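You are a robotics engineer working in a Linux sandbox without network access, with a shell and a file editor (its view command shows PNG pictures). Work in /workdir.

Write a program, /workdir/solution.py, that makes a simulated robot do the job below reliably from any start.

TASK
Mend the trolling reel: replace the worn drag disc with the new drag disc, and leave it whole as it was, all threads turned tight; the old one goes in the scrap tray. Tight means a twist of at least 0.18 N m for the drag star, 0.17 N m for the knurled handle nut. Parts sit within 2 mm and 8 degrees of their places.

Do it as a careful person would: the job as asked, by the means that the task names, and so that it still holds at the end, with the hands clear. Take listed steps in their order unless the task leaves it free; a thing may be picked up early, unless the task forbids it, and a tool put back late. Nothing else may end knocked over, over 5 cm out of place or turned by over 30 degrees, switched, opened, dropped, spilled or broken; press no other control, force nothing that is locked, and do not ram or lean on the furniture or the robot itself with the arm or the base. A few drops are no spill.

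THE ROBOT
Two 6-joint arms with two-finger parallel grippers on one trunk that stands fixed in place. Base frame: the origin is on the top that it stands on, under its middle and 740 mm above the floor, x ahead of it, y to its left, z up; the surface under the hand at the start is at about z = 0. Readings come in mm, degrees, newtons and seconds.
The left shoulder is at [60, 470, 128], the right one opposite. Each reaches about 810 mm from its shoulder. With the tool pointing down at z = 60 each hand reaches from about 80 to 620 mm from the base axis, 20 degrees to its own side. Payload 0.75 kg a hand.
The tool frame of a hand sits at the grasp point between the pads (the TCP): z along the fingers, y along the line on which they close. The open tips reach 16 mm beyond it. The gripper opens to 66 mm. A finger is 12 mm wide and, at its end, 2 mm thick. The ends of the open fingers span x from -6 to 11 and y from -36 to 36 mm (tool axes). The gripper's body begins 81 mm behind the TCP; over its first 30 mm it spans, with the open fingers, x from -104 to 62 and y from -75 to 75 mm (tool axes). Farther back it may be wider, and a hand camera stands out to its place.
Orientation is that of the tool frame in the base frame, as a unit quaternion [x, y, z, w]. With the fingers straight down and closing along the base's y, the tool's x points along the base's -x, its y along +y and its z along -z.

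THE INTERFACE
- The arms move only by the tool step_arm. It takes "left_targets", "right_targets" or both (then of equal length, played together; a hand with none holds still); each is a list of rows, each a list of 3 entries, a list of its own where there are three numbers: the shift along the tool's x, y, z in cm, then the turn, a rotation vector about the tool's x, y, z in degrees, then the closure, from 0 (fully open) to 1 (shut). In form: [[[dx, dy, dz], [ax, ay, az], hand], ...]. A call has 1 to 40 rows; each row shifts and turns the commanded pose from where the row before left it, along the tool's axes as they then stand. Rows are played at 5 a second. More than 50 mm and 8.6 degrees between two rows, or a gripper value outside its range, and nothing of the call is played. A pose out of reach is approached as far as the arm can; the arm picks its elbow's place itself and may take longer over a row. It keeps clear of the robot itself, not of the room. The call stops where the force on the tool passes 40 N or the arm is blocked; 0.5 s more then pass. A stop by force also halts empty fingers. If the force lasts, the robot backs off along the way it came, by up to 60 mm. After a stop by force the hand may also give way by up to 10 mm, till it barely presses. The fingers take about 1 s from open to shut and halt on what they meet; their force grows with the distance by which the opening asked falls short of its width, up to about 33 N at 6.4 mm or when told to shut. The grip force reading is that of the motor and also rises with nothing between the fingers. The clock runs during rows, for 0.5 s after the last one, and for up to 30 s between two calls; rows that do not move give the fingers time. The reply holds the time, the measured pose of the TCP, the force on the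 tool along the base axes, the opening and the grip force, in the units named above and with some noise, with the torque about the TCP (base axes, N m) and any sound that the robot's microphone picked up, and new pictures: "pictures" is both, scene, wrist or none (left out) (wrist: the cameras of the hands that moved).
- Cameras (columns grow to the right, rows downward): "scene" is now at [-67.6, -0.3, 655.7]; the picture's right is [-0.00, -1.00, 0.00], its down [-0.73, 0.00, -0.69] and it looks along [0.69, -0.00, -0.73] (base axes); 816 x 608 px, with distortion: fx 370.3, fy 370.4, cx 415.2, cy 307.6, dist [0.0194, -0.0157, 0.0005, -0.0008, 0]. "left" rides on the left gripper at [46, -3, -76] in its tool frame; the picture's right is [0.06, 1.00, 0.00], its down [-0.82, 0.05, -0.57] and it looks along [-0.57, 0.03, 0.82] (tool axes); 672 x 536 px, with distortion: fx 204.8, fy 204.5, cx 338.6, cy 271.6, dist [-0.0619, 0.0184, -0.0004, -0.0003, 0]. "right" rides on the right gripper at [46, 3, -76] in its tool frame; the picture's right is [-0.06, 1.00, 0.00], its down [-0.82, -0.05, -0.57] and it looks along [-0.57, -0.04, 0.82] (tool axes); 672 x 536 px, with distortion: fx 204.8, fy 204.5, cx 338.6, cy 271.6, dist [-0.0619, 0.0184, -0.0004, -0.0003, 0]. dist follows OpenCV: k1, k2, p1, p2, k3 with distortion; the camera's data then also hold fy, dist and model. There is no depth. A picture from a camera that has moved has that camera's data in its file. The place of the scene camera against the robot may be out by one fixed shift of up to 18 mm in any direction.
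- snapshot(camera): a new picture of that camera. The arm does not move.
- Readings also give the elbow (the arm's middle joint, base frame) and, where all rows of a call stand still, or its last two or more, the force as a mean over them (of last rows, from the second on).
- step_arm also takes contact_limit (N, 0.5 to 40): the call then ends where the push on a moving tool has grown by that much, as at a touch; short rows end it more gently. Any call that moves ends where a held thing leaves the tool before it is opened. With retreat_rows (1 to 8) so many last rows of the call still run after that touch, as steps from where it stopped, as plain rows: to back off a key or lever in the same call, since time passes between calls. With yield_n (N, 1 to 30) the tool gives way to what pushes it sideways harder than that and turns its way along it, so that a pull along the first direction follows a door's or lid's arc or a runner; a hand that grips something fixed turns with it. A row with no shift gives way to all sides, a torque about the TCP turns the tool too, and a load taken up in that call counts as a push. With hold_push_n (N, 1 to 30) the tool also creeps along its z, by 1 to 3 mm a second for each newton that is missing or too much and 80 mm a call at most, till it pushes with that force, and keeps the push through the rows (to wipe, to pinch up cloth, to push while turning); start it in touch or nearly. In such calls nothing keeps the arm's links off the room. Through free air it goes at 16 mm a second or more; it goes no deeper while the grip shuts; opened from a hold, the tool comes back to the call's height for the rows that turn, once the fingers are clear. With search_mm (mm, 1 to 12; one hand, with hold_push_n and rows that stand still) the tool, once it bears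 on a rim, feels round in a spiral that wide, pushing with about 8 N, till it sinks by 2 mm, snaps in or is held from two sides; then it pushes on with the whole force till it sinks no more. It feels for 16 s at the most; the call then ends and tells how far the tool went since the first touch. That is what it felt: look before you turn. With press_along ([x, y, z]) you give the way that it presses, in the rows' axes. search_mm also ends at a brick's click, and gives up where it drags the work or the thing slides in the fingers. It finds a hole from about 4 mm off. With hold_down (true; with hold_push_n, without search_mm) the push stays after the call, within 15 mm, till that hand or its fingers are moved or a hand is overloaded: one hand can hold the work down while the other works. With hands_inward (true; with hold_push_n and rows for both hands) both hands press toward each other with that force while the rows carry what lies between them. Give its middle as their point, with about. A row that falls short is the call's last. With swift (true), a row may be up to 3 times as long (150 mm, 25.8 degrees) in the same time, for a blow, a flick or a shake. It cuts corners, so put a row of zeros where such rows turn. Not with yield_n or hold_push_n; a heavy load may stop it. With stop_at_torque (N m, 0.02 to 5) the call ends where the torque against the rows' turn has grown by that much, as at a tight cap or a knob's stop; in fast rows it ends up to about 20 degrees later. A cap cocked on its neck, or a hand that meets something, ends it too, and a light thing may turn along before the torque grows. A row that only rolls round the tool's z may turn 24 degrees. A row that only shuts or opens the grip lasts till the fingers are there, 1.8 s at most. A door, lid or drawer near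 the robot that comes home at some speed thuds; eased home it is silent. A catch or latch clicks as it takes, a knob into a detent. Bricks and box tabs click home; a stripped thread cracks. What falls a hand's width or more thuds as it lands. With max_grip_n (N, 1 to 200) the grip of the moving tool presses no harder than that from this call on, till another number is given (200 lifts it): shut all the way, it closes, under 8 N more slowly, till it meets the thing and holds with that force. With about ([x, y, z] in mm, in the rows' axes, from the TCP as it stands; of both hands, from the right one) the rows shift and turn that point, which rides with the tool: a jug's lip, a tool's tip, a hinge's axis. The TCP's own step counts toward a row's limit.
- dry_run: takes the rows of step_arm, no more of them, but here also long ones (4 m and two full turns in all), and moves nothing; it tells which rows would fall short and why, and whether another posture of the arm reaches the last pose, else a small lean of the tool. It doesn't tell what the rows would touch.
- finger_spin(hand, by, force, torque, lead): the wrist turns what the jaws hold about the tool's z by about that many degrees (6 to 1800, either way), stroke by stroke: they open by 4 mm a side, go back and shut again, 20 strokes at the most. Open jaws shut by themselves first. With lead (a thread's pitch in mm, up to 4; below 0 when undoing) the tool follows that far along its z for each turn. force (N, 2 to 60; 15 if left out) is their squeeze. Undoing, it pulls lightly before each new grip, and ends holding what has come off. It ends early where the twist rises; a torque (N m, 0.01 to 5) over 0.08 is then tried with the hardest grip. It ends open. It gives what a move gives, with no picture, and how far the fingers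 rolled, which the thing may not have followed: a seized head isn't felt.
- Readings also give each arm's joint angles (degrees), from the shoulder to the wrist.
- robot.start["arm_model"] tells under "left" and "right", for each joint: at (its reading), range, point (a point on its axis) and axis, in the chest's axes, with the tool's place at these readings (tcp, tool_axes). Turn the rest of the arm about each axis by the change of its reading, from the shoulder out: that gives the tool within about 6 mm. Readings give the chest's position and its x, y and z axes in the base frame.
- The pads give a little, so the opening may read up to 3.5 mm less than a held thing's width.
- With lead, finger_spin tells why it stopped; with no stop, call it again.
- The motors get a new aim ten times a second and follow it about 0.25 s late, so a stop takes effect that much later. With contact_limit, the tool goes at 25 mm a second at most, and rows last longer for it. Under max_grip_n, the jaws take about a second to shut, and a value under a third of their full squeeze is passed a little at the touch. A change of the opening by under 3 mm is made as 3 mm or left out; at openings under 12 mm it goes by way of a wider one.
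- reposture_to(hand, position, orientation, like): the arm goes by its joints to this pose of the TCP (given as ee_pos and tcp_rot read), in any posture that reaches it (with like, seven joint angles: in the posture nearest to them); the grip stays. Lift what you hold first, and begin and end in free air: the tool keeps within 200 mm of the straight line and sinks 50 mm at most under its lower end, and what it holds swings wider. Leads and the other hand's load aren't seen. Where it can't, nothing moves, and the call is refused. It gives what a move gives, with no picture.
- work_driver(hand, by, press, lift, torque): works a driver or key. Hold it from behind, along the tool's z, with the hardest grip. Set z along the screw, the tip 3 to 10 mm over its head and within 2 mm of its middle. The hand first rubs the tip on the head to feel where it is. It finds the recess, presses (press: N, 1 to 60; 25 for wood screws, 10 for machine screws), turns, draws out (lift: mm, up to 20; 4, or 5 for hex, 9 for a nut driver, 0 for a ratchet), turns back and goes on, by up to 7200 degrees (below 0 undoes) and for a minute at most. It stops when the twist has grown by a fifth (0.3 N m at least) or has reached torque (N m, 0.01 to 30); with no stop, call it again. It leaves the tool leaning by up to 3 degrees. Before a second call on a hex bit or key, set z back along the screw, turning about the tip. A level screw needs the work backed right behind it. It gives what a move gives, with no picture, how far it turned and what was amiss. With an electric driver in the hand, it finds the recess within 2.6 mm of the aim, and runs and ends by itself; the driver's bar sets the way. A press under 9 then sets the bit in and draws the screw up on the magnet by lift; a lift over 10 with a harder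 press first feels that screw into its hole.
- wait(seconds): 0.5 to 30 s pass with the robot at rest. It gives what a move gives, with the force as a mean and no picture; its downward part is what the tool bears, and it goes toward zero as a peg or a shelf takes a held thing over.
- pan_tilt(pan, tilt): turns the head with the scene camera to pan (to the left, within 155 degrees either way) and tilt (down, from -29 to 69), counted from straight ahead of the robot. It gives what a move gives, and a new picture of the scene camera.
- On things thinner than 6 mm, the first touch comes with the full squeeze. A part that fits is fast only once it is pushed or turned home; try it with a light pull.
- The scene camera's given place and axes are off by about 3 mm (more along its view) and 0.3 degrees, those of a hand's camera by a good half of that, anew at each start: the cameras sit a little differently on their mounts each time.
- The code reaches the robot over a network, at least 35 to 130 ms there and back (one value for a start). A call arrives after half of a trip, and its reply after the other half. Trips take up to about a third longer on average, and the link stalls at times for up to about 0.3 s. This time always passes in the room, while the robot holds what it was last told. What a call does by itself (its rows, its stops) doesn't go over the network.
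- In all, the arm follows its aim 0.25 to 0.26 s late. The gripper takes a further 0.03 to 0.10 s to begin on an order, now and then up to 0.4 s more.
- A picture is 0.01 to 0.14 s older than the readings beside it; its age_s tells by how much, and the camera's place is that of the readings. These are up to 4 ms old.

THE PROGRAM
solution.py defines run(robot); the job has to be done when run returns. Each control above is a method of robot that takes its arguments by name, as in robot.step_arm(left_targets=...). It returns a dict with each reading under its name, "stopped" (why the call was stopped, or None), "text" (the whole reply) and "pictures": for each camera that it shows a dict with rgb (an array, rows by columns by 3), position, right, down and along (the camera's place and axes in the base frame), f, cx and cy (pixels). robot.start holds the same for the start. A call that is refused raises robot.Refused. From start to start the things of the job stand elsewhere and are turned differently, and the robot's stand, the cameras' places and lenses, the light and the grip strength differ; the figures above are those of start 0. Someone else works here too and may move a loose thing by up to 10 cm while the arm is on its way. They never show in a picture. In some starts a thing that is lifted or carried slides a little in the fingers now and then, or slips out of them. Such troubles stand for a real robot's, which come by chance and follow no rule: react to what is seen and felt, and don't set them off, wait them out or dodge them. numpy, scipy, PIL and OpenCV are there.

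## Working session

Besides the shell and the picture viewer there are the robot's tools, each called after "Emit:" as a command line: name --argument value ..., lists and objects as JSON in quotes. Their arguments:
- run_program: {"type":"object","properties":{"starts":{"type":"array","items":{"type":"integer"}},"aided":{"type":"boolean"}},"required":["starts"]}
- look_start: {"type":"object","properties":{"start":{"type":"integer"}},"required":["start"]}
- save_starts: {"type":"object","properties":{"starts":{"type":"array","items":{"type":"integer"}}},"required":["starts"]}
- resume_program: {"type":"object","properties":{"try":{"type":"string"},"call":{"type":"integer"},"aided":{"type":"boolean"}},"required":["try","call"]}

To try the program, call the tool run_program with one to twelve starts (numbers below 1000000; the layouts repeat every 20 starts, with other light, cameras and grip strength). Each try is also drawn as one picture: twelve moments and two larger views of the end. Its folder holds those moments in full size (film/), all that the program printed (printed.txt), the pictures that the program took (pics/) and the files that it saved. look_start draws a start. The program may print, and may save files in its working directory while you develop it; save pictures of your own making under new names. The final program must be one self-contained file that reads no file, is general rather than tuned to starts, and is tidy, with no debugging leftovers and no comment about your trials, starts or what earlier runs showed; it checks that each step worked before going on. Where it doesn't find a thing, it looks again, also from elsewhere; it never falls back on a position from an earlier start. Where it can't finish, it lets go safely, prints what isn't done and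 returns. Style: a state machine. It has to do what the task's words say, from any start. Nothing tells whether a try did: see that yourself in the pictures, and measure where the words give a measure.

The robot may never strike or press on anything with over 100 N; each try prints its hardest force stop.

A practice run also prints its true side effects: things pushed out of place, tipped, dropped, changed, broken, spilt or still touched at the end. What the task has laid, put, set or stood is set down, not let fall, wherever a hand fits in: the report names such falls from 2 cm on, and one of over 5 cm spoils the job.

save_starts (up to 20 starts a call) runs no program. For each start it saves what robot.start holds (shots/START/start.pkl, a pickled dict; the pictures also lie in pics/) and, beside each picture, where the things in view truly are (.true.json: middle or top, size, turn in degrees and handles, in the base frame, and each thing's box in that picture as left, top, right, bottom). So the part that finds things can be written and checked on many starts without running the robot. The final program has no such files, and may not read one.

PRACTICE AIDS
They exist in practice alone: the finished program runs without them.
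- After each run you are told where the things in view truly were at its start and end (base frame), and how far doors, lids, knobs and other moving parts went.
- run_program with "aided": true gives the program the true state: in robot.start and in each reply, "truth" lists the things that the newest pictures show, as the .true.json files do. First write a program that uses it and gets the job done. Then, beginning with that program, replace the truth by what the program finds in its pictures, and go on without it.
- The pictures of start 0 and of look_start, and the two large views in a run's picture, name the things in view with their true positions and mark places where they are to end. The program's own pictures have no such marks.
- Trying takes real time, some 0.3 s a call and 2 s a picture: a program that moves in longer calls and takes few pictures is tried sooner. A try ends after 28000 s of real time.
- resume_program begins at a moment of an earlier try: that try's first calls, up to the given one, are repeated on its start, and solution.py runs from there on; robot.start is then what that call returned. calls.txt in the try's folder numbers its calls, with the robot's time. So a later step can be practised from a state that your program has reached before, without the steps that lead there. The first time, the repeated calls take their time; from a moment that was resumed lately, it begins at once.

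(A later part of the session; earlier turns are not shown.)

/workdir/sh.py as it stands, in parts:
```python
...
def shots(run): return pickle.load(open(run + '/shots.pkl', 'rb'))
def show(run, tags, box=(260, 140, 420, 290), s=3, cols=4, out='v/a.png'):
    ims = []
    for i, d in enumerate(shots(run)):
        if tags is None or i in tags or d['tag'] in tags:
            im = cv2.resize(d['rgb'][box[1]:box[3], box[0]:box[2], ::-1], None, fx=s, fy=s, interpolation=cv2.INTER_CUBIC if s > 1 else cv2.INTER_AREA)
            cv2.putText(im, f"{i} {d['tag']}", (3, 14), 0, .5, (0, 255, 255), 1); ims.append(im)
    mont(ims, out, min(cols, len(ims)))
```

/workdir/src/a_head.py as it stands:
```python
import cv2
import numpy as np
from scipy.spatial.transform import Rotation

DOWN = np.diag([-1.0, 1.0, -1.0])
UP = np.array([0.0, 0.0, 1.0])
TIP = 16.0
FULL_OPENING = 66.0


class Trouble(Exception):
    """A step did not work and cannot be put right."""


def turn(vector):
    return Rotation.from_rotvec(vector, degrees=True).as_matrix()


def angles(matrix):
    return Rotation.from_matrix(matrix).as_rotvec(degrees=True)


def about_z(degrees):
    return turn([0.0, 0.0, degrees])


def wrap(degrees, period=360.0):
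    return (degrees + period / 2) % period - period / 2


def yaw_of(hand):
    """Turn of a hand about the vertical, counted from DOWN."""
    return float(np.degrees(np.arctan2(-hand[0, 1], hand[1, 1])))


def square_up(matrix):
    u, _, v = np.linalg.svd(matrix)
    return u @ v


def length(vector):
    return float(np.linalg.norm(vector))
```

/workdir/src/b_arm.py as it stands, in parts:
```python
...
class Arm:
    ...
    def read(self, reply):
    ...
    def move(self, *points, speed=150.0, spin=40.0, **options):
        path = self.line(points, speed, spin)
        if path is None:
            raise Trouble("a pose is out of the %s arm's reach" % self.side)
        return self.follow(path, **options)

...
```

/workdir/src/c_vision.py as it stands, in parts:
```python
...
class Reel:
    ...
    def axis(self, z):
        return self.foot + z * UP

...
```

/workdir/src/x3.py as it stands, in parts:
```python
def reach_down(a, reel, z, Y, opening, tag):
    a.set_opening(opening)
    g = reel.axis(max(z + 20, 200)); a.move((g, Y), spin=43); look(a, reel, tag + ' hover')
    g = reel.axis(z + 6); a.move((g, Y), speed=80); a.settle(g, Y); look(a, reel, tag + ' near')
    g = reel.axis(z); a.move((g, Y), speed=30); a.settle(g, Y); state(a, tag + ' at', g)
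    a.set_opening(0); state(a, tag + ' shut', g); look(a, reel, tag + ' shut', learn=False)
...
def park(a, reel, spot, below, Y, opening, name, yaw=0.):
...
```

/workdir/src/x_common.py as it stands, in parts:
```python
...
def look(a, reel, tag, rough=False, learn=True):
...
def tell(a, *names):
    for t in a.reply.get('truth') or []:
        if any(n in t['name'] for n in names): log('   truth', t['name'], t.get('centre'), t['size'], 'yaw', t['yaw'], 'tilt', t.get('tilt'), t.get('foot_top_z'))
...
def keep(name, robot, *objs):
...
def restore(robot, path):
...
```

```bash
cd /workdir && cat src/c_vision.py src/x_common.py src/x3.py sh.py mont.py
```

```text
# ---------------------------------------------------------------- pictures


class View:
    """A picture, balanced on the grey of the bench, with its camera."""

    def __init__(self, picture):
        self.rgb = picture["rgb"]
        self.p = np.array(picture["position"], float)
        self.rot = square_up(np.array([picture["right"], picture["down"], picture["along"]], float).T)
        self.matrix = np.array([[picture["f"], 0, picture["cx"]],
                                [0, picture.get("fy", picture["f"]), picture["cy"]], [0, 0, 1.0]])
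        self.dist = np.array(picture.get("dist", np.zeros(5)), float)
        image = self.rgb.astype(np.float32)
        rows = slice(0, 220, 4) if self.matrix[0, 0] < 260 else slice(image.shape[0] // 3, None, 4)
        pixels = image[rows, ::4].reshape(-1, 3)
        plain = (np.ptp(pixels, axis=1) < 0.3 * pixels.max(1)) & (pixels.sum(1) > 200)
        self.image = image / np.median(pixels[plain] if plain.sum() > 50 else pixels + 1, axis=0)

    def project(self, points, pose=None):
        p, rot = pose or (self.p, self.rot)
        local = (np.asarray(points, float) - p) @ rot
        depth = np.maximum(local[..., 2], 1e-3)
        x, y = local[..., 0] / depth, local[..., 1] / depth
        r2 = np.minimum(x * x + y * y, 8.0)
        k1, k2, p1, p2, k3 = self.dist
        radial = 1 + r2 * (k1 + r2 * (k2 + r2 * k3))
        u = x * radial + 2 * p1 * x * y + p2 * (r2 + 2 * x * x)
        v = y * radial + p1 * (r2 + 2 * y * y) + 2 * p2 * x * y
        return np.stack([u, v], -1) * self.matrix[[0, 1], [0, 1]] + self.matrix[:2, 2]

    def rays(self, pixels):
        flat = cv2.undistortPointsIter(np.asarray(pixels, float).reshape(-1, 1, 2), self.matrix, self.dist,
                                       None, None, (cv2.TERM_CRITERIA_COUNT, 25, 0)).reshape(-1, 2)
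        return np.c_[flat, np.ones(len(flat))] @ self.rot.T

    def at_height(self, pixels, z):
        rays = self.rays(pixels)
        return self.p + rays * (z - self.p[2]) / np.minimum(rays[:, 2:], -1e-3)

    def sample(self, pixels, image=None):
        pixels = np.asarray(pixels, np.float32)
        return cv2.remap(self.image if image is None else image, pixels[..., 0], pixels[..., 1], cv2.INTER_LINEAR)


def colours(c):
    r, g, b = c[..., 0], c[..., 1], c[..., 2]
    total, span = r + g + b + 1e-3, c.max(-1) - c.min(-1)
    return {"red": (r > 0.52 * total) & (g - b < 0.22 * (r - b)) & (r - g > 0.1),
            "wood": (r - b > 0.18 * total) & (g - b > 0.25 * (r - b)) & (g - b < 0.58 * (r - b)) & (total > 0.45),
            "gold": (r - b > 0.25 * total) & (g - b > 0.5 * (r - b)) & (g < r) & (total > 0.45),
            "grey": (span < 0.07 * total) & (total > 1.2),
            "dark": (total < 1.0) & (span < 0.09)}


def ring(radius, z, middle=(0.0, 0.0), n=48):
    a = np.arange(n) * 2 * np.pi / n
    return np.c_[middle[0] + radius * np.cos(a), middle[1] + radius * np.sin(a), np.full(n, float(z))]


def lathe(profile, middle=(0.0, 0.0), n=48):
    return np.vstack([ring(radius, z, middle, n) for radius, z in profile])


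def block(xs, ys, zs):
    return np.array([[x, y, z] for x in xs for y in ys for z in zs], float)


def outline(view, points, pose=None, gap=2.5):
    """The silhouette of a convex body: points on the body, their pixels and the outward normals there."""
    p, rot = pose or (view.p, view.rot)
    local = (points - p) @ rot
    if local[:, 2].min() < 8:
        return np.zeros((0, 3)), np.zeros((0, 2)), np.zeros((0, 2))
    flat = (local[:, :2] / local[:, 2:] * view.matrix[0, 0]).astype(np.float32)
    first = cv2.convexHull(flat, returnPoints=False).ravel()
    second = np.roll(first, -1)
    spans = np.linalg.norm(flat[first] - flat[second], axis=1)
    counts = np.clip(np.round(spans / gap), 1, 80).astype(int)
    which = np.repeat(np.arange(len(first)), counts)
    f = np.concatenate([(np.arange(k) + 0.5) / k for k in counts])
    keep = (spans[which] < 12) | (np.minimum(f, 1 - f) * spans[which] > 2.5)
    a, b = points[first[which[keep]]], points[second[which[keep]]]
    on_body = a + (b - a) * f[keep, None]
    pixels = view.project(on_body, pose)
    along = view.project(on_body + (b - a) * 1e-3, pose) - pixels
    normals = np.c_[along[:, 1], -along[:, 0]] / (np.linalg.norm(along, axis=1)[:, None] + 1e-12)
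    return on_body, pixels, normals


EDGE_MIX = {"wood": np.array([1.0, 0.0, -1.0]), "red": np.array([0.26, -0.63, 0.37]), "gold": np.array([0.0, 1.0, -1.0])}


def colour_edges(view, pixels, normals, kind, reach):
    """Along each normal, where a colour ends: offsets in pixels, and which of them were found."""
    steps = np.arange(-reach - 3, reach + 3.01, 0.5)
    profile = view.sample(pixels[:, None] + normals[:, None] * steps[None, :, None])
    seen = colours(profile)
    inside = seen[kind].astype(int)
    outside = (seen["grey"] if kind == "wood" else ~seen[kind] & ~seen["dark"]).astype(int)
    m = len(steps) - 12
    votes = sum(inside[:, i:i + m] + outside[:, i + 9:i + 9 + m] for i in range(4))
    level = profile @ EDGE_MIX[kind]
    if kind == "red":
        level = level / (profile.sum(-1) + 0.3)
    score = np.where(votes >= 7, level[:, 4:4 + m] - level[:, 8:8 + m], -1)
    best, each = score.argmax(1), np.arange(len(pixels))
    window = level[each[:, None], best[:, None] + np.arange(13)]
    high, low = window[:, 1:3].mean(1), window[:, 10:12].mean(1)
    filled = ((window[:, 3:10] - low[:, None]) / np.maximum(high - low, 1e-3)[:, None]).sum(1)
    return steps[best + 6] + (filled - 3.5) / 2, (score[each, best] > 0) & (high - low > 0.02)


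def robust_fit(residual, spread, scale, rounds=5):
    """Gauss-Newton from zero with a Cauchy loss; gives the values, their information and the residuals."""
    x = np.zeros(len(spread))
    errors = residual(x)
    slope = np.array([(residual(step) - errors) / 0.01 for step in np.eye(len(x)) * 0.01]).T
    for _ in range(rounds):
        weighted = slope.T / (1 + (errors / scale) ** 2)
        information = weighted @ slope
        prior = (0.5 / np.asarray(spread, float)) ** 2
        x -= np.linalg.solve(information + np.diag(prior), weighted @ errors + prior * x)
        errors = residual(x)
    return x, information, errors


# ---------------------------------------------------------------- the reel's fixed body

BOARD = block((-48.0, 121.0), (-70.0, 70.0), (0.0, 9.8))
SIDE_PLATE = lathe([(49.8, 88.0), (51.9, 84.6), (49.7, 76.7)], (19.2, 0.0), 72)
NUT_TOP = lathe([(9.5, 168.0), (12.3, 164.0)], n=32)


class Reel:
    """The reel's place: its shaft stands on `foot`, its board runs along `yaw`."""

    def __init__(self, foot, yaw):
        self.foot, self.yaw = np.array([foot[0], foot[1], 0.0]), yaw
        self.rot = about_z(yaw)
        self.nut_on = True

    def place(self, points):
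        return np.asarray(points, float) @ self.rot.T + self.foot

    def axis(self, z):
        return self.foot + z * UP

    def rough_pose(self, view, reach=45):
        """The camera's pose, turned so that board and side plate fall on their colours."""
        seen = {k: v.astype(np.float32) for k, v in colours(cv2.blur(view.image, (3, 3))).items()}
        masks = np.zeros((2,) + view.image.shape[:2], np.float32)
        for mask, body in zip(masks, (SIDE_PLATE, BOARD)):
            pixels = outline(view, self.place(body))[1]
            if len(pixels) > 2:
                cv2.fillPoly(mask, [np.clip(pixels, -2000, 2000).astype(np.int32)], 1)
        masks[1][masks[0] > 0] = 0
        gains = (seen["red"] - 0.5 * seen["grey"] - seen["wood"], seen["wood"] - seen["grey"])
        score = sum(cv2.matchTemplate(np.pad(g, reach), m, cv2.TM_CCORR) for g, m in zip(gains, masks))
        middle = view.project(self.place(SIDE_PLATE.mean(0)))
        found, expected = view.rays([middle + cv2.minMaxLoc(score)[3] - reach, middle])
        swing = np.cross(found, expected) / length(found) / length(expected)
        return view.p, turn(np.degrees(swing)) @ view.rot

    def fit(self, view, pivot, rough=False):
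        """The camera's true pose and its covariance (shift of `pivot`, turn), or None."""
        pose = self.rough_pose(view) if rough else (view.p, view.rot)
        bodies = [("wood", BOARD), ("red", SIDE_PLATE)] + [("gold", NUT_TOP)] * self.nut_on
        for reach in (8, 6, 4, 2, 2) if rough else (4, 2, 2):
            found, counts = [], []
            for kind, body in bodies:
                points, pixels, normals = outline(view, self.place(body), pose)
                if len(points) == 0:
                    return None
                offsets, good = colour_edges(view, pixels, normals, kind, reach)
                local = (points - self.foot) @ self.rot
                if kind == "wood":
                    good &= local[:, 0] < 75
                if kind == "gold":
                    good &= (local[:, 2] > 166) | (((points - self.foot) * (pose[0] - points))[:, :2].sum(1) < 0)
                found.append(np.c_[points, pixels + normals * offsets[:, None], normals][good])
                counts.append(good.sum())
            if min(counts[:2]) < 25:
                return None
            found = np.vstack(found)

            def shifted(x, p=pose[0], rot=pose[1]):
                return pivot + x[:3] + turn(x[3:]) @ (p - pivot), turn(x[3:]) @ rot

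            def residual(x):
                return ((view.project(found[:, :3], shifted(x)) - found[:, 3:5]) * found[:, 5:]).sum(1)

            x, information, errors = robust_fit(residual, [10, 10, 10, 5, 5, 5], reach / 5)
            pose = shifted(x)
        if np.median(abs(errors)) > 0.4:
            return None
        covariance = np.linalg.inv(information + 1e-4 * np.eye(6)) + np.diag([0.1, 0.1, 0.15, 0.04, 0.04, 0.04]) ** 2
        return pose[0], pose[1], covariance


import pickle
np.set_printoptions(precision=2, suppress=True, linewidth=220)
LOG = open('log.txt', 'w')
SHOTS = []
def log(*a): print(*a, file=LOG, flush=True)
def state(a, tag, goal=None):
    p, R = a.pose()
    log(tag, 't', a.reply['time'], *(('err', p - goal) if goal is not None else ('p', p)), 'tilt', R[:2, 2] * 57.3, 'yaw %.1f' % a.yaw(), 'w', a.width, 'f', a.force, 'tw %.2f' % a.twist, a.reply['stopped'] or '')
def look(a, reel, tag, rough=False, learn=True):
    v = a.picture(); p, R = a.pose()
    r = reel.fit(v, p, rough) if learn else None
    if r is not None:
        dR = r[1] @ v.rot.T
        log('  look', tag, 'innov', r[0] + dR @ (p - v.p) - p, angles(dR), 'sd', np.sqrt(np.diag(r[2])))
        a.calibration.add(a.q, *r)
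        v.p, v.rot = a.calibration.camera(a.q)
    elif learn: log('  look', tag, 'FAILED')
    SHOTS.append(dict(tag=tag, rgb=v.rgb, position=v.p, right=v.rot[:, 0], down=v.rot[:, 1], along=v.rot[:, 2], f=v.matrix[0, 0], fy=v.matrix[1, 1], cx=v.matrix[0, 2], cy=v.matrix[1, 2], dist=v.dist, hand=a.pose(), width=a.width, q=a.q, fit=r, mount=a.calibration.mounted(), truth=a.reply.get('truth'), side=a.side))
    return v
def tell(a, *names):
    for t in a.reply.get('truth') or []:
        if any(n in t['name'] for n in names): log('   truth', t['name'], t.get('centre'), t['size'], 'yaw', t['yaw'], 'tilt', t.get('tilt'), t.get('foot_top_z'))
def extra(a):
    log('   text:', [l for l in a.reply['text'].split('\n') if not l.startswith(('right_', 'left_', 'chest', 'head', 'time'))])
class Proxy:
    def __init__(s, robot): s.r = robot; s.n = 0; s.start = robot.start; s.Refused = robot.Refused
    def __getattr__(s, k):
        f = getattr(s.r, k)
        def g(*a, **kw):
            s.n += 1
            return f(*a, **kw)
        return g
def keep(name, robot, *objs):
    import io
    class P(pickle.Pickler):
        def persistent_id(s, o): return 'robot' if o is robot else None
        def reducer_override(s, o):
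            return (getattr, ('CLS', o.__name__)) if False else NotImplemented
    def flat(o):
        if o is robot: return ('__robot',)
        if type(o).__name__ in globals() and isinstance(globals()[type(o).__name__], type) and type(o).__module__ == Arm.__module__:
            return ('__obj', type(o).__name__, {k: flat(v) for k, v in o.__dict__.items()})
        if isinstance(o, dict): return {k: flat(v) for k, v in o.items()}
        if isinstance(o, list): return [flat(v) for v in o]
        return o
    pickle.dump((robot.n, flat(list(objs))), open('ck_%s.pkl' % name, 'wb')); log('CKPT', name, 'call', robot.n)
def restore(robot, path):
    def un(o):
        if isinstance(o, tuple) and o and isinstance(o[0], str) and o[0] == '__robot': return robot
        if isinstance(o, tuple) and o and isinstance(o[0], str) and o[0] == '__obj':
            x = globals()[o[1]].__new__(globals()[o[1]]); x.__dict__.update({k: un(v) for k, v in o[2].items()}); return x
        if isinstance(o, dict): return {k: un(v) for k, v in o.items()}
        if isinstance(o, list): return [un(v) for v in o]
        return o
    n, objs = pickle.load(open(path, 'rb')); robot.n = n
    return un(objs)
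def run(robot):
    try: work(Proxy(robot))
    finally: pickle.dump(SHOTS, open('shots.pkl', 'wb'))
def calibrate(robot):
    a = Arm(robot, 'left')
    T = {t['name']: t for t in robot.start['truth']}
    reel = Reel(T['knurled handle nut']['centre'], 0.)
    a.move((reel.axis(240), 0.)); look(a, reel, 'c0', True)
    for i, (d, yaw) in enumerate([([0, 0, 215], -90.), ([20, 90, 215], -60.), ([-50, 90, 230], 0.), ([-60, -50, 215], 0.), ([0, 0, 215], 70.), ([0, 0, 205], 0.)]):
        g = reel.place(d); a.move((g, yaw)); state(a, 'cal', g); look(a, reel, 'c%d' % (i + 1), i < 2)
    log('terms', a.calibration.terms, '\nfriction', a.friction.x.T)
    return a, reel
def reach_down(a, reel, z, Y, opening, tag):
    a.set_opening(opening)
    g = reel.axis(max(z + 20, 200)); a.move((g, Y), spin=43); look(a, reel, tag + ' hover')
    g = reel.axis(z + 6); a.move((g, Y), speed=80); a.settle(g, Y); look(a, reel, tag + ' near')
    g = reel.axis(z); a.move((g, Y), speed=30); a.settle(g, Y); state(a, tag + ' at', g)
    a.set_opening(0); state(a, tag + ' shut', g); look(a, reel, tag + ' shut', learn=False)
def unscrew(a, reel, z, Y, opening, name, first):
    g = reel.axis(z)
    for k in range(16):
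        a.roll(300, 0.83); state(a, 'roll %d' % k, g)
        if k >= first:
            p = a.pose()[0]; y = a.yaw()
            a.move((p + [0, 0, 3.5], y), free=False, still=2); state(a, 'pull', g)
            if a.pose()[0][2] - p[2] > 2.0:
                a.move((p + [0, 0, 7], y), free=False, still=2); state(a, 'pull2', g)
                if a.pose()[0][2] - p[2] > 5: return
            a.move((p, y), free=False)
        a.set_opening(opening); tell(a, name)
        a.roll(-300); g = g + [0, 0, .83]; a.settle(g, Y, .5, 2, 1.); a.set_opening(0)
def park(a, reel, spot, below, Y, opening, name, yaw=0.):
    a.move((reel.axis(170 + below + 12), Y), speed=50, free=False); state(a, 'lifted'); look(a, reel, name + ' up'); tell(a, name)
    a.move((reel.axis(205), yaw), spin=43); look(a, reel, name + ' up0')
    g = np.array([*spot, below])
    a.move(([*spot, 205], yaw)); look(a, reel, name + ' over')
    a.move((g + [0, 0, 10], yaw)); a.settle(g + [0, 0, 10], yaw, 1., 1); state(a, 'above', g)
    b = a.friction.x[:, 0].copy()
    a.move((g - [0, 0, 8], yaw), speed=15, free=False, contact_limit=4); state(a, 'touch', g); extra(a)
    a.set_opening(opening); state(a, 'open', g); look(a, reel, name + ' down', learn=False); tell(a, name)
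    a.move((g + [0, 0, 30], yaw)); state(a, 'left', g + [0, 0, 30]); look(a, reel, name + ' left', learn=False); log('bias change', a.friction.x[:, 0] - b)
    a.move(([*spot, 205], yaw))
def work(robot):
    a, reel = calibrate(robot)
    reach_down(a, reel, 171, -190., 36, 'nut'); reel.nut_on = False
    unscrew(a, reel, 171, -190., 36, 'nut', 6)
    park(a, reel, (260, 360), 19, a.yaw(), 40, 'nut'); keep('nut', robot, a, reel)
    reach_down(a, reel, 162, -90., 34, 'crank')
    park(a, reel, (400, 400), 17, -90., 40, 'crank', -90.); keep('crank', robot, a, reel)
    reach_down(a, reel, 151, -210., 66, 'star')
    unscrew(a, reel, 151, -210., 66, 'star', 3)
    park(a, reel, (325, 370), 17, a.yaw(), 66, 'star'); keep('star', robot, a, reel)
    a.move((reel.axis(200), 0.)); look(a, reel, 'end'); tell(a, '')
import sys, glob, pickle, cv2, numpy as np
from mont import mont
def last(k=0, start=None):
    d = sorted(glob.glob('runs/*' + ('' if start is None else f'_start{start}')))
    return d[-1 - k]
def shots(run): return pickle.load(open(run + '/shots.pkl', 'rb'))
def show(run, tags, box=(260, 140, 420, 290), s=3, cols=4, out='v/a.png'):
    ims = []
    for i, d in enumerate(shots(run)):
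        if tags is None or i in tags or d['tag'] in tags:
            im = cv2.resize(d['rgb'][box[1]:box[3], box[0]:box[2], ::-1], None, fx=s, fy=s, interpolation=cv2.INTER_CUBIC if s > 1 else cv2.INTER_AREA)
            cv2.putText(im, f"{i} {d['tag']}", (3, 14), 0, .5, (0, 255, 255), 1); ims.append(im)
    mont(ims, out, min(cols, len(ims)))
import sys, cv2, numpy as np
def mont(files, out, cols=3, scale=1., crop=None, rot=False, label=True):
    ims=[]
    for f in files:
        im=cv2.imread(f) if isinstance(f,str) else f
        if crop: im=im[crop[1]:crop[3],crop[0]:crop[2]]
        if rot: im=im[::-1,::-1]
        im=cv2.resize(im,None,fx=scale,fy=scale,interpolation=cv2.INTER_CUBIC if scale>1 else cv2.INTER_AREA)
        if label and isinstance(f,str): cv2.putText(im,f.split('/')[-1][:-4],(3,14),0,.5,(0,255,255),1)
        ims.append(im)
    H=max(i.shape[0] for i in ims); W=max(i.shape[1] for i in ims)
    ims=[cv2.copyMakeBorder(i,0,H-i.shape[0],0,W-i.shape[1],0) for i in ims]
    while len(ims)%cols: ims.append(np.zeros_like(ims[0]))
    cv2.imwrite(out,np.vstack([np.hstack(ims[i:i+cols]) for i in range(0,len(ims),cols)]))
```

```bash
cd /workdir && python -c "
from sh import *
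r='runs/007_start0'
S=shots(r)
print([ (i,d['tag']) for i,d in enumerate(S)])
show(r,[t['tag'] for t in S if any(k in t['tag'] for k in ['up0','down','left','end'])],box=(240,130,440,310),s=2,cols=4)
for t in S[-1]['truth']: print(t)
"; tail -30 runs/007_start0/log.txt
```

```text
[(0, 'c0'), (1, 'c1'), (2, 'c2'), (3, 'c3'), (4, 'c4'), (5, 'c5'), (6, 'c6'), (7, 'nut hover'), (8, 'nut near'), (9, 'nut shut'), (10, 'nut up'), (11, 'nut up0'), (12, 'nut over'), (13, 'nut down'), (14, 'nut left'), (15, 'crank hover'), (16, 'crank near'), (17, 'crank shut'), (18, 'crank up'), (19, 'crank up0'), (20, 'crank over'), (21, 'crank down'), (22, 'crank left'), (23, 'star hover'), (24, 'star near'), (25, 'star shut'), (26, 'star up'), (27, 'star up0'), (28, 'star over'), (29, 'star down'), (30, 'star left'), (31, 'end')]
{'name': 'new drag disc', 'centre': [262.0, 64.0, 19.0], 'size': [38.0, 36.0, 6.0], 'yaw': -88.0, 'tilt': 0, 'foot_top_z': [16.0, 22.0]}
{'name': 'drag spring stack', 'centre': [300.0, 200.0, 118.0], 'size': [24.0, 23.0, 8.0], 'yaw': -90.0, 'tilt': 0, 'foot_top_z': [114.0, 122.0]}
{'name': 'crank handle', 'centre': [397.0, 396.0, 15.0], 'size': [120.0, 19.0, 30.0], 'yaw': -90.0, 'tilt': 0, 'foot_top_z': [0.0, 30.0]}
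{'name': 'gear cover', 'centre': [300.0, 200.0, 99.0], 'size': [54.0, 53.0, 22.0], 'yaw': -90.0, 'tilt': 0, 'foot_top_z': [88.0, 110.0]}
{'name': 'drag star', 'centre': [318.0, 368.0, 5.0], 'size': [57.0, 50.0, 9.0], 'yaw': -60.0, 'tilt': 0, 'foot_top_z': [0.0, 9.0]}
{'name': 'knurled handle nut', 'centre': [256.0, 359.0, 8.0], 'size': [25.0, 25.0, 16.0], 'yaw': 41.0, 'tilt': 0, 'foot_top_z': [0.0, 16.0]}
{'name': 'scrap tray', 'top': [372.0, -72.0, 4.0], 'size': [98.0, 98.0], 'yaw': -106.0}
{'name': 'white stand', 'centre': [262.0, 64.0, 8.0], 'size': [48.0, 48.0, 16.0], 'yaw': -88.0, 'tilt': 0, 'foot_top_z': [0.0, 16.0]}
{'name': 'leaflet', 'centre': [613.0, 183.0, 133.0], 'size': [420.0, 193.0, 265.0], 'yaw': -98.0, 'tilt': 0, 'foot_top_z': [0.0, 265.0]}
{'name': 'scrap tray', 'centre': [372.0, -72.0, 11.0], 'size': [110.0, 110.0, 22.0], 'yaw': -106.0, 'tilt': 0, 'foot_top_z': [0.0, 22.0]}
   truth drag star [300.0, 200.0, 140.0] [57.0, 50.0, 9.0] yaw 150.0 tilt 0 [136.0, 145.0]
roll 2 t 212.1 err [0.66 3.12 0.79] tilt [-0.23  0.63] yaw 89.5 w 39.6 f [-0.3  3.2  5.6] tw 0.17 
   truth drag star [300.0, 200.0, 141.0] [57.0, 50.0, 9.0] yaw 89.0 tilt 0 [136.0, 145.0]
roll 3 t 227.4 err [0.69 2.79 4.53] tilt [-0.25  0.4 ] yaw 89.5 w 38.6 f [ 0.1  0.7 -0.2] tw 0.11 
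pull t 228.6 err [0.16 3.38 8.1 ] tilt [-0.32  0.25] yaw 89.5 w 38.6 f [-0.8  -0.47 -6.41] tw -0.09 
pull2 t 229.7 err [ 0.15  3.22 11.89] tilt [-0.31  0.17] yaw 89.5 w 38.6 f [-0.32  0.28 -6.36] tw 0.08 
lifted t 231.3 p [300.23 201.13 199.86] tilt [-0.3  0.2] yaw 89.4 w 38.6 f [ 0.7  1.  -5.3] tw 0.12 
  look star up innov [ 0.38 -0.15  0.31] [0.05 0.01 0.05] sd [0.71 0.51 0.45 0.2  0.28 0.27]
   truth drag star [300.0, 198.0, 185.0] [57.0, 50.0, 9.0] yaw 29.0 tilt 1 [180.0, 190.0]
  look star up0 innov [-0.59  0.36  0.05] [-0.04 -0.17 -0.06] sd [0.46 0.61 0.69 0.21 0.16 0.2 ]
  look star over innov [-0.25  0.73  0.17] [-0.15  0.14 -0.  ] sd [0.57 0.79 0.87 0.27 0.12 0.15]
above t 239.8 err [-1.8  -0.03 11.25] tilt [-0.15 -0.2 ] yaw -0.1 w 38.6 f [ 1.7 -1.7  2.3] tw -0.02 
touch t 241.6 err [-1.49  0.02  3.12] tilt [ 0.11 -0.23] yaw 0.5 w 38.6 f [ 1.2 -1.6  1.2] tw -0.03 stopped in row 6 (left hand): the force on the tool changed by as much as was asked; the commanded pose now lies on the row's line, as far along as the tool got
   text: ["left joints allow a turn about the tool's z of: [190.0, -150.0]", "stopped in row 6 (left hand): the force on the tool changed by as much as was asked; the commanded pose now lies on the row's line, as far along as the tool got"]
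open t 243.0 err [-1.1  -0.3   3.04] tilt [ 0.29 -0.34] yaw 0.5 w 66.0 f [ 3.24 -1.66 -0.11] tw -0.04 
   truth drag star [318.0, 368.0, 5.0] [57.0, 50.0, 9.0] yaw -60.0 tilt 0 [0.0, 9.0]
left t 244.0 err [-0.94  0.77 -1.82] tilt [-0.32  0.06] yaw 0.1 w 66.0 f [-1.7 -0.7 -6.4] tw -0.15 
bias change [-0.11  0.22  0.14  0.07 -0.06 -0.07]
CKPT star call 162
  look end innov [-0.51  0.02 -0.24] [ 0.04 -0.1  -0.05] sd [0.42 0.54 0.35 0.2  0.15 0.19]
   truth new drag disc [262.0, 64.0, 19.0] [38.0, 36.0, 6.0] yaw -88.0 tilt 0 [16.0, 22.0]
   truth drag spring stack [300.0, 200.0, 118.0] [24.0, 23.0, 8.0] yaw -90.0 tilt 0 [114.0, 122.0]
   truth crank handle [397.0, 396.0, 15.0] [120.0, 19.0, 30.0] yaw -90.0 tilt 0 [0.0, 30.0]
   truth gear cover [300.0, 200.0, 99.0] [54.0, 53.0, 22.0] yaw -90.0 tilt 0 [88.0, 110.0]
   truth drag star [318.0, 368.0, 5.0] [57.0, 50.0, 9.0] yaw -60.0 tilt 0 [0.0, 9.0]
   truth knurled handle nut [256.0, 359.0, 8.0] [25.0, 25.0, 16.0] yaw 41.0 tilt 0 [0.0, 16.0]
   truth scrap tray None [98.0, 98.0] yaw -106.0 tilt None None
   truth white stand [262.0, 64.0, 8.0] [48.0, 48.0, 16.0] yaw -88.0 tilt 0 [0.0, 16.0]
   truth leaflet [613.0, 183.0, 133.0] [420.0, 193.0, 265.0] yaw -98.0 tilt 0 [0.0, 265.0]
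   truth scrap tray [372.0, -72.0, 11.0] [110.0, 110.0, 22.0] yaw -106.0 tilt 0 [0.0, 22.0]
```

View /workdir/v/a.png

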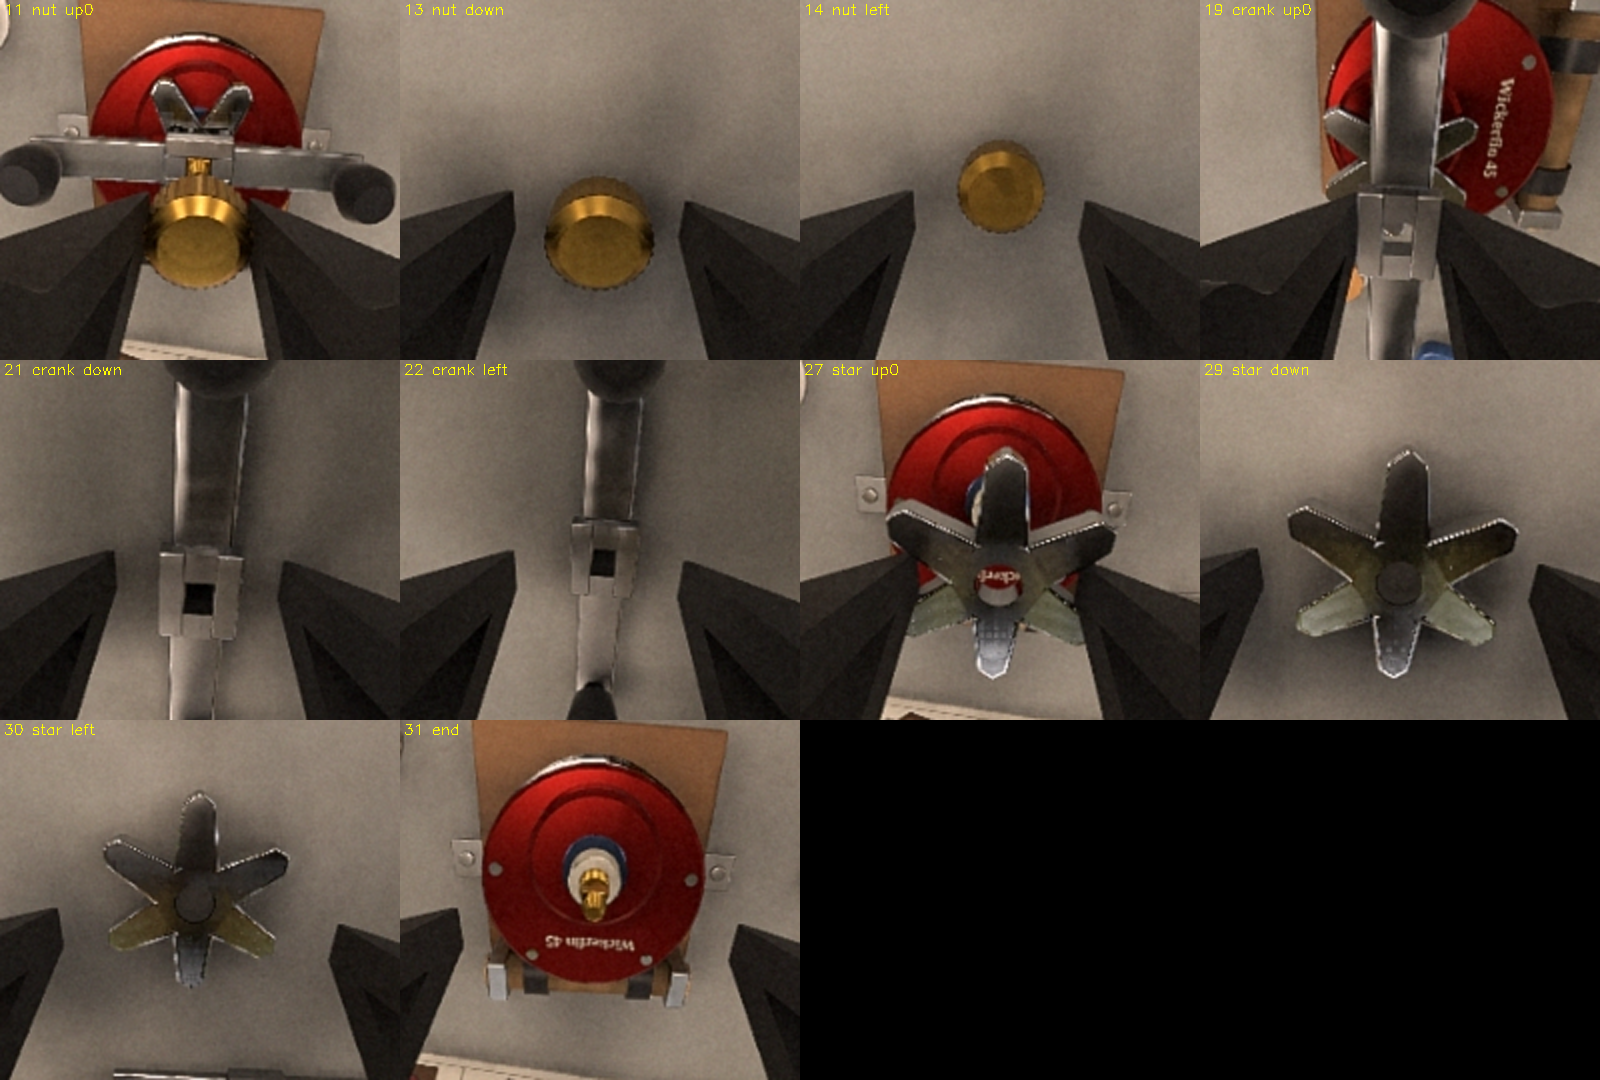

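View /workdir/start0/pics/000_scene.png

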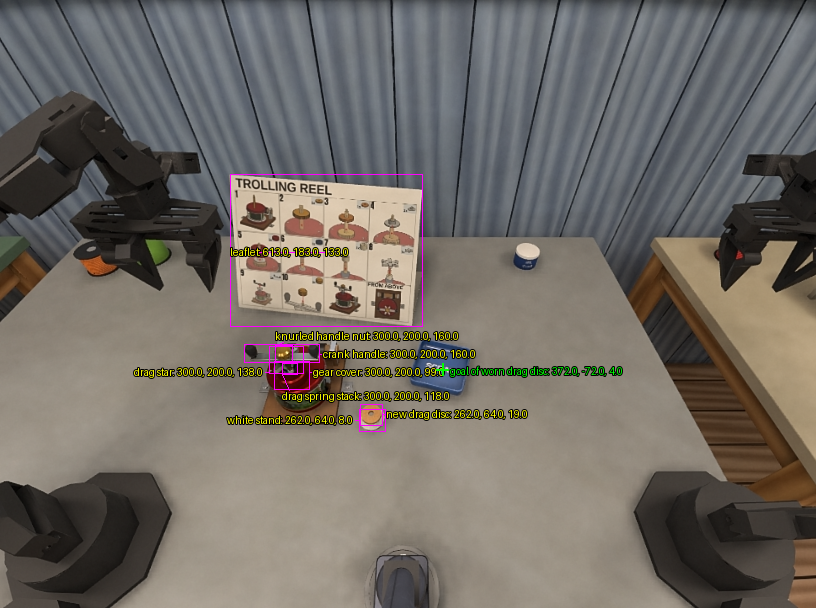

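```bash
cd /workdir && cat > src/x4.py <<'E'
def work(robot):
    a, reel = restore(robot, '/workdir/runs/007_start0/ck_star.pkl')
    a.read(robot.start)
    def side_views(tag):
        for d, yaw in (([-45, 0, 150], 0.), ([0, 45, 170], -90.)):
            pass
    for name, z, op, spot, below in (('spacer', 139, 34, (220, 340), 17), ('spring', 131.5, 40, (200, 390), 17.5), ('cover', 111, 66, (270, 430), 23)):
        reach_down(a, reel, z, 0., op, name); tell(a, '')
        park(a, reel, spot, below, 0., op, name); keep(name, robot, a, reel)
    a.move((reel.axis(200), 0.)); look(a, reel, 'end'); tell(a, '')
    a.move((reel.axis(150), 0.)); look(a, reel, 'end2'); tell(a, '')
    a.move((reel.axis(200), 0.)); a.move((reel.axis(200) + [-40, 0, 0], 0.));  a.move((reel.axis(125) + [-50, 0, 0], 0.)); look(a, reel, 'end3', learn=False)
    a.move((reel.axis(200) + [-50, 0, 0], 0.)); keep('end', robot, a, reel)
E
sed -i 's/^def work/def work3/' src/x3.py
cat > b.sh <<'E'
#!/bin/bash
cd /workdir; f=""; for x in "$@"; do f="$f src/$x.py"; done; cat src/a_head.py src/b_arm.py src/c_vision.py src/x_common.py $f > solution.py; python -m py_compile solution.py
E
chmod +x b.sh; ./b.sh x3 x4
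```

```text
(no output)
```

Emit:
resume_program --try "007_start0" --call 162 --aided true

```text
start 0: the program ran to its end; ended at 342 s after 93 calls; force stops 0; side effects: none; picture: runs/008_start0/film.png
truly, at the start (base frame, mm): new drag disc middle [262.0, 64.0, 19.0], turned -88.0 degrees; drag spring stack middle [300.0, 200.0, 118.0], turned -90.0 degrees; crank handle middle [300.0, 200.0, 160.0], turned -90.0 degrees; gear cover middle [300.0, 200.0, 99.0], turned -90.0 degrees; drag star middle [300.0, 200.0, 138.0], turned -90.0 degrees; knurled handle nut middle [300.0, 200.0, 160.0], turned -90.0 degrees; scrap tray top [372.0, -72.0, 4.0], turned -106.0 degrees; white stand middle [262.0, 64.0, 8.0], turned -88.0 degrees; leaflet middle [613.0, 183.0, 133.0], turned -98.0 degrees
truly, at the end (base frame, mm): main gear middle [300.0, 200.0, 92.0], turned -90.0 degrees; new drag disc middle [262.0, 64.0, 19.0], turned -88.0 degrees; pressure plate middle [300.0, 200.0, 108.0], turned -90.0 degrees; drag spring stack middle [198.0, 390.0, 4.0], turned -90.0 degrees; spacer sleeve middle [219.0, 340.0, 6.0], turned -90.0 degrees; crank handle middle [397.0, 396.0, 15.0], turned -90.0 degrees; gear cover middle [262.0, 426.0, 11.0], turned -90.0 degrees; drag star middle [318.0, 368.0, 5.0], turned -60.0 degrees; knurled handle nut middle [256.0, 359.0, 8.0], turned 41.0 degrees; worn drag disc middle [300.0, 200.0, 99.0], turned -90.0 degrees; scrap tray top [372.0, -72.0, 4.0], turned -106.0 degrees; white stand middle [262.0, 64.0, 8.0], turned -88.0 degrees; scrap tray middle [372.0, -72.0, 11.0], turned -106.0 degrees; leaflet middle [613.0, 183.0, 133.0], turned -98.0 degrees
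```

```bash
cd /workdir && grep -v "text:" runs/008_start0/log.txt | grep -v -E "truth (leaflet|scrap|white|knurled|crank|drag star|new)" | cut -c1-170; python -c "
from sh import *
r='runs/008_start0'
S=shots(r)
show(r,[t['tag'] for t in S if any(k in t['tag'] for k in ['shut','up0','down','end'])],box=(240,130,440,310),s=2,cols=4)
"
```

```text
  look spacer hover innov [-0.16 -0.01 -0.29] [-0.03 -0.12 -0.09] sd [0.44 0.54 0.38 0.2  0.16 0.19]
  look spacer near innov [-0.29 -0.1  -0.39] [ 0.01 -0.19 -0.1 ] sd [0.21 0.28 0.27 0.15 0.11 0.14]
spacer at t 256.2 err [ 0.1   0.23 -0.53] tilt [ 0.02 -0.06] yaw 0.3 w 34.0 f [-0.4  0.9  1.6] tw 0.11 
spacer shut t 257.4 err [-0.26  0.47 -0.53] tilt [-0.08  0.07] yaw 0.2 w 16.8 f [-3.12  3.43  0.34] tw -0.03 
   truth drag spring stack [300.0, 200.0, 118.0] [24.0, 23.0, 8.0] yaw -90.0 tilt 0 [114.0, 122.0]
   truth spacer sleeve [300.0, 200.0, 128.0] [18.0, 17.0, 12.0] yaw -90.0 tilt 0 [122.0, 134.0]
   truth gear cover [300.0, 200.0, 99.0] [54.0, 53.0, 22.0] yaw -90.0 tilt 0 [88.0, 110.0]
lifted t 259.7 p [299.41 199.82 198.01] tilt [ 0.01 -0.12] yaw 0.1 w 16.8 f [-0.3  0.4 -6.2] tw 0.05 
  look spacer up innov [-0.23 -0.    0.56] [-0.01 -0.12 -0.05] sd [0.42 0.52 0.49 0.2  0.16 0.19]
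   truth spacer sleeve [300.0, 200.0, 187.0] [18.0, 17.0, 12.0] yaw -90.0 tilt 0 [181.0, 193.0]
  look spacer up0 innov [-0.51 -0.    0.47] [ 0.02 -0.14 -0.04] sd [0.45 0.56 0.5  0.2  0.16 0.19]
  look spacer over innov [ 2.69 -4.15  9.21] [1.61 1.55 0.49] sd [1.48 1.32 1.34 0.31 0.32 0.33]
above t 266.0 err [-0.91  1.51 11.11] tilt [-0.05  0.17] yaw -0.2 w 16.8 f [1.4 1.6 4.2] tw 0.11 
touch t 267.9 err [-0.8   1.26 -0.42] tilt [0.08 0.01] yaw -0.2 w 16.8 f [-1.4 -0.3  2.2] tw -0.04 stopped in row 7 (left hand): the force on the tool changed by as much 
open t 269.1 err [-1.02  1.37 -0.41] tilt [0.01 0.05] yaw -0.2 w 33.7 f [-0.7  -1.   -1.12] tw -0.06 
   truth spacer sleeve [219.0, 340.0, 6.0] [18.0, 17.0, 12.0] yaw -90.0 tilt 0 [0.0, 12.0]
left t 270.4 err [-0.34 -0.03 -0.36] tilt [-0.24  0.14] yaw -0.0 w 33.7 f [ 0.4  1.2 -6.5] tw 0.13 
bias change [ 0.    0.18 -0.09  0.04  0.16 -0.  ]
CKPT spacer call 188
  look spring hover innov [-0.21  0.25 -0.23] [-0.04 -0.1  -0.07] sd [0.4  0.55 0.37 0.2  0.14 0.2 ]
  look spring near innov [-0.5  -0.23 -0.14] [ 0.05 -0.06 -0.04] sd [0.19 0.25 0.26 0.14 0.1  0.13]
spring at t 284.5 err [-0.13 -0.    0.13] tilt [-0.05 -0.01] yaw 0.0 w 39.9 f [ 3.5 -4.7  2. ] tw -0.06 
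spring shut t 285.7 err [ 0.3  -0.33 -0.55] tilt [ 0.15 -0.21] yaw 0.0 w 22.8 f [ 5.15 -5.85  2.45] tw 0.03 
   truth drag spring stack [300.0, 200.0, 118.0] [24.0, 23.0, 8.0] yaw -90.0 tilt 0 [114.0, 122.0]
   truth spacer sleeve [219.0, 340.0, 6.0] [18.0, 17.0, 12.0] yaw -90.0 tilt 0 [0.0, 12.0]
   truth gear cover [300.0, 200.0, 99.0] [54.0, 53.0, 22.0] yaw -90.0 tilt 0 [88.0, 110.0]
lifted t 288.0 p [299.69 199.66 198.8 ] tilt [-0.08 -0.  ] yaw -0.1 w 22.8 f [ 0.5  0.3 -5.9] tw 0.09 
  look spring up innov [-0.48  0.33  0.52] [-0.04 -0.1  -0.06] sd [0.43 0.55 0.54 0.21 0.16 0.19]
   truth drag spring stack [300.0, 200.0, 185.0] [24.0, 23.0, 8.0] yaw -90.0 tilt 0 [181.0, 189.0]
  look spring up0 innov [-0.8   0.37  0.56] [-0.17 -0.19 -0.03] sd [0.46 0.59 0.53 0.21 0.16 0.2 ]
  look spring over innov [-0.88 -2.17 10.62] [1.42 0.98 0.68] sd [2.08 1.5  1.73 0.32 0.38 0.37]
above t 294.7 err [-0.39  1.19  9.65] tilt [-0.19  0.26] yaw -0.1 w 22.8 f [-2.1  1.8  0.6] tw 0.06 
touch t 295.8 err [-1.42  1.31  7.73] tilt [-0.28  0.18] yaw 0.0 w 22.8 f [ 1.7 -3.3 -4.7] tw -0.07 stopped in row 2 (left hand): the force on the tool changed by as much
open t 296.9 err [-1.35  1.33  8.14] tilt [-0.26  0.16] yaw -0.0 w 39.9 f [ 1.2  -2.1  -5.03] tw -0.07 
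   truth drag spring stack [198.0, 390.0, 4.0] [24.0, 23.0, 8.0] yaw -90.0 tilt 0 [0.0, 8.0]
left t 298.0 err [ 1.68 -0.45  0.85] tilt [ 0.45 -0.17] yaw 0.1 w 39.9 f [ 0.   1.  -6.4] tw 0.01 
bias change [-0.06 -0.13 -0.09  0.   -0.22  0.09]
CKPT spring call 216
  look cover hover innov [-0.15  0.1   0.09] [-0.07 -0.11 -0.01] sd [0.42 0.56 0.35 0.2  0.15 0.2 ]
  look cover near innov [ 0.36 -0.04 -0.14] [-0.02  0.05 -0.03] sd [0.14 0.2  0.22 0.13 0.08 0.12]
cover at t 315.9 err [ 0.03 -0.3  -0.39] tilt [ 0.12 -0.14] yaw -0.0 w 65.7 f [-2.2  4.5 -0.8] tw 0.07 
cover shut t 317.3 err [ 0.1  -0.04 -0.38] tilt [ 0.13 -0.04] yaw -0.0 w 52.8 f [-4.29  5.57 -0.51] tw 0.02 
   truth pressure plate [300.0, 200.0, 108.0] [38.0, 36.0, 12.0] yaw -90.0 tilt 0 [102.0, 114.0]
   truth drag spring stack [198.0, 390.0, 4.0] [24.0, 23.0, 8.0] yaw -90.0 tilt 0 [0.0, 8.0]
   truth spacer sleeve [219.0, 340.0, 6.0] [18.0, 17.0, 12.0] yaw -90.0 tilt 0 [0.0, 12.0]
   truth gear cover [300.0, 200.0, 99.0] [54.0, 53.0, 22.0] yaw -90.0 tilt 0 [88.0, 110.0]
lifted t 320.2 p [300.31 198.44 203.04] tilt [-0.12  0.2 ] yaw -0.1 w 52.8 f [ 0.3  0.9 -6.6] tw 0.10 
  look cover up innov [-0.39  0.43  0.28] [-0.11 -0.13 -0.06] sd [0.45 0.58 0.42 0.21 0.16 0.2 ]
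   truth gear cover [301.0, 199.0, 191.0] [54.0, 53.0, 22.0] yaw -90.0 tilt 0 [180.0, 202.0]
  look cover up0 innov [-0.44  0.51 -0.25] [-0.04  0.01 -0.08] sd [0.45 0.57 0.43 0.2  0.16 0.2 ]
  look cover over innov [ 1.23 -4.55  8.49] [1.72 0.89 0.53] sd [1.05 0.75 1.08 0.25 0.19 0.2 ]
above t 327.0 err [-0.68 -0.69  9.36] tilt [0.   0.17] yaw -0.2 w 52.8 f [ 7.5 -3.2 -2.4] tw -0.06 
touch t 328.1 err [-3.37  0.2   6.33] tilt [-0.46  0.29] yaw -0.1 w 52.8 f [ 4.   0.  -4.5] tw 0.08 stopped in row 3 (left hand): the force on the tool changed by as much
open t 329.3 err [-5.8   0.67  6.36] tilt [-1.15  0.47] yaw -0.1 w 65.7 f [ 0.88  1.59 -4.16] tw 0.07 
   truth gear cover [262.0, 426.0, 11.0] [54.0, 53.0, 22.0] yaw -90.0 tilt 0 [0.0, 22.0]
left t 330.4 err [-0.56 -0.57  1.11] tilt [-0.13 -0.16] yaw -0.2 w 65.7 f [-0.6 -0.8 -6.7] tw -0.07 
bias change [ 0.01 -0.17 -0.09  0.21  0.35 -0.29]
CKPT cover call 246
  look end innov [-0.2   0.04 -0.05] [-0.08 -0.06 -0.04] sd [0.46 0.53 0.35 0.19 0.16 0.19]
   truth drag spring stack [198.0, 390.0, 4.0] [24.0, 23.0, 8.0] yaw -90.0 tilt 0 [0.0, 8.0]
   truth spacer sleeve [219.0, 340.0, 6.0] [18.0, 17.0, 12.0] yaw -90.0 tilt 0 [0.0, 12.0]
   truth gear cover [262.0, 426.0, 11.0] [54.0, 53.0, 22.0] yaw -90.0 tilt 0 [0.0, 22.0]
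  look end2 innov [-0.2  -0.03 -0.01] [ 0.03 -0.05  0.  ] sd [0.22 0.3  0.25 0.16 0.11 0.14]
   truth main gear [300.0, 200.0, 92.0] [44.0, 42.0, 8.0] yaw -90.0 tilt 0 [88.0, 96.0]
   truth pressure plate [300.0, 200.0, 108.0] [38.0, 36.0, 12.0] yaw -90.0 tilt 0 [102.0, 114.0]
   truth drag spring stack [198.0, 390.0, 4.0] [24.0, 23.0, 8.0] yaw -90.0 tilt 0 [0.0, 8.0]
   truth spacer sleeve [219.0, 340.0, 6.0] [18.0, 17.0, 12.0] yaw -90.0 tilt 0 [0.0, 12.0]
   truth gear cover [262.0, 426.0, 11.0] [54.0, 53.0, 22.0] yaw -90.0 tilt 0 [0.0, 22.0]
   truth worn drag disc [300.0, 200.0, 99.0] [38.0, 36.0, 6.0] yaw -90.0 tilt 0 [96.0, 102.0]
CKPT end call 255
```

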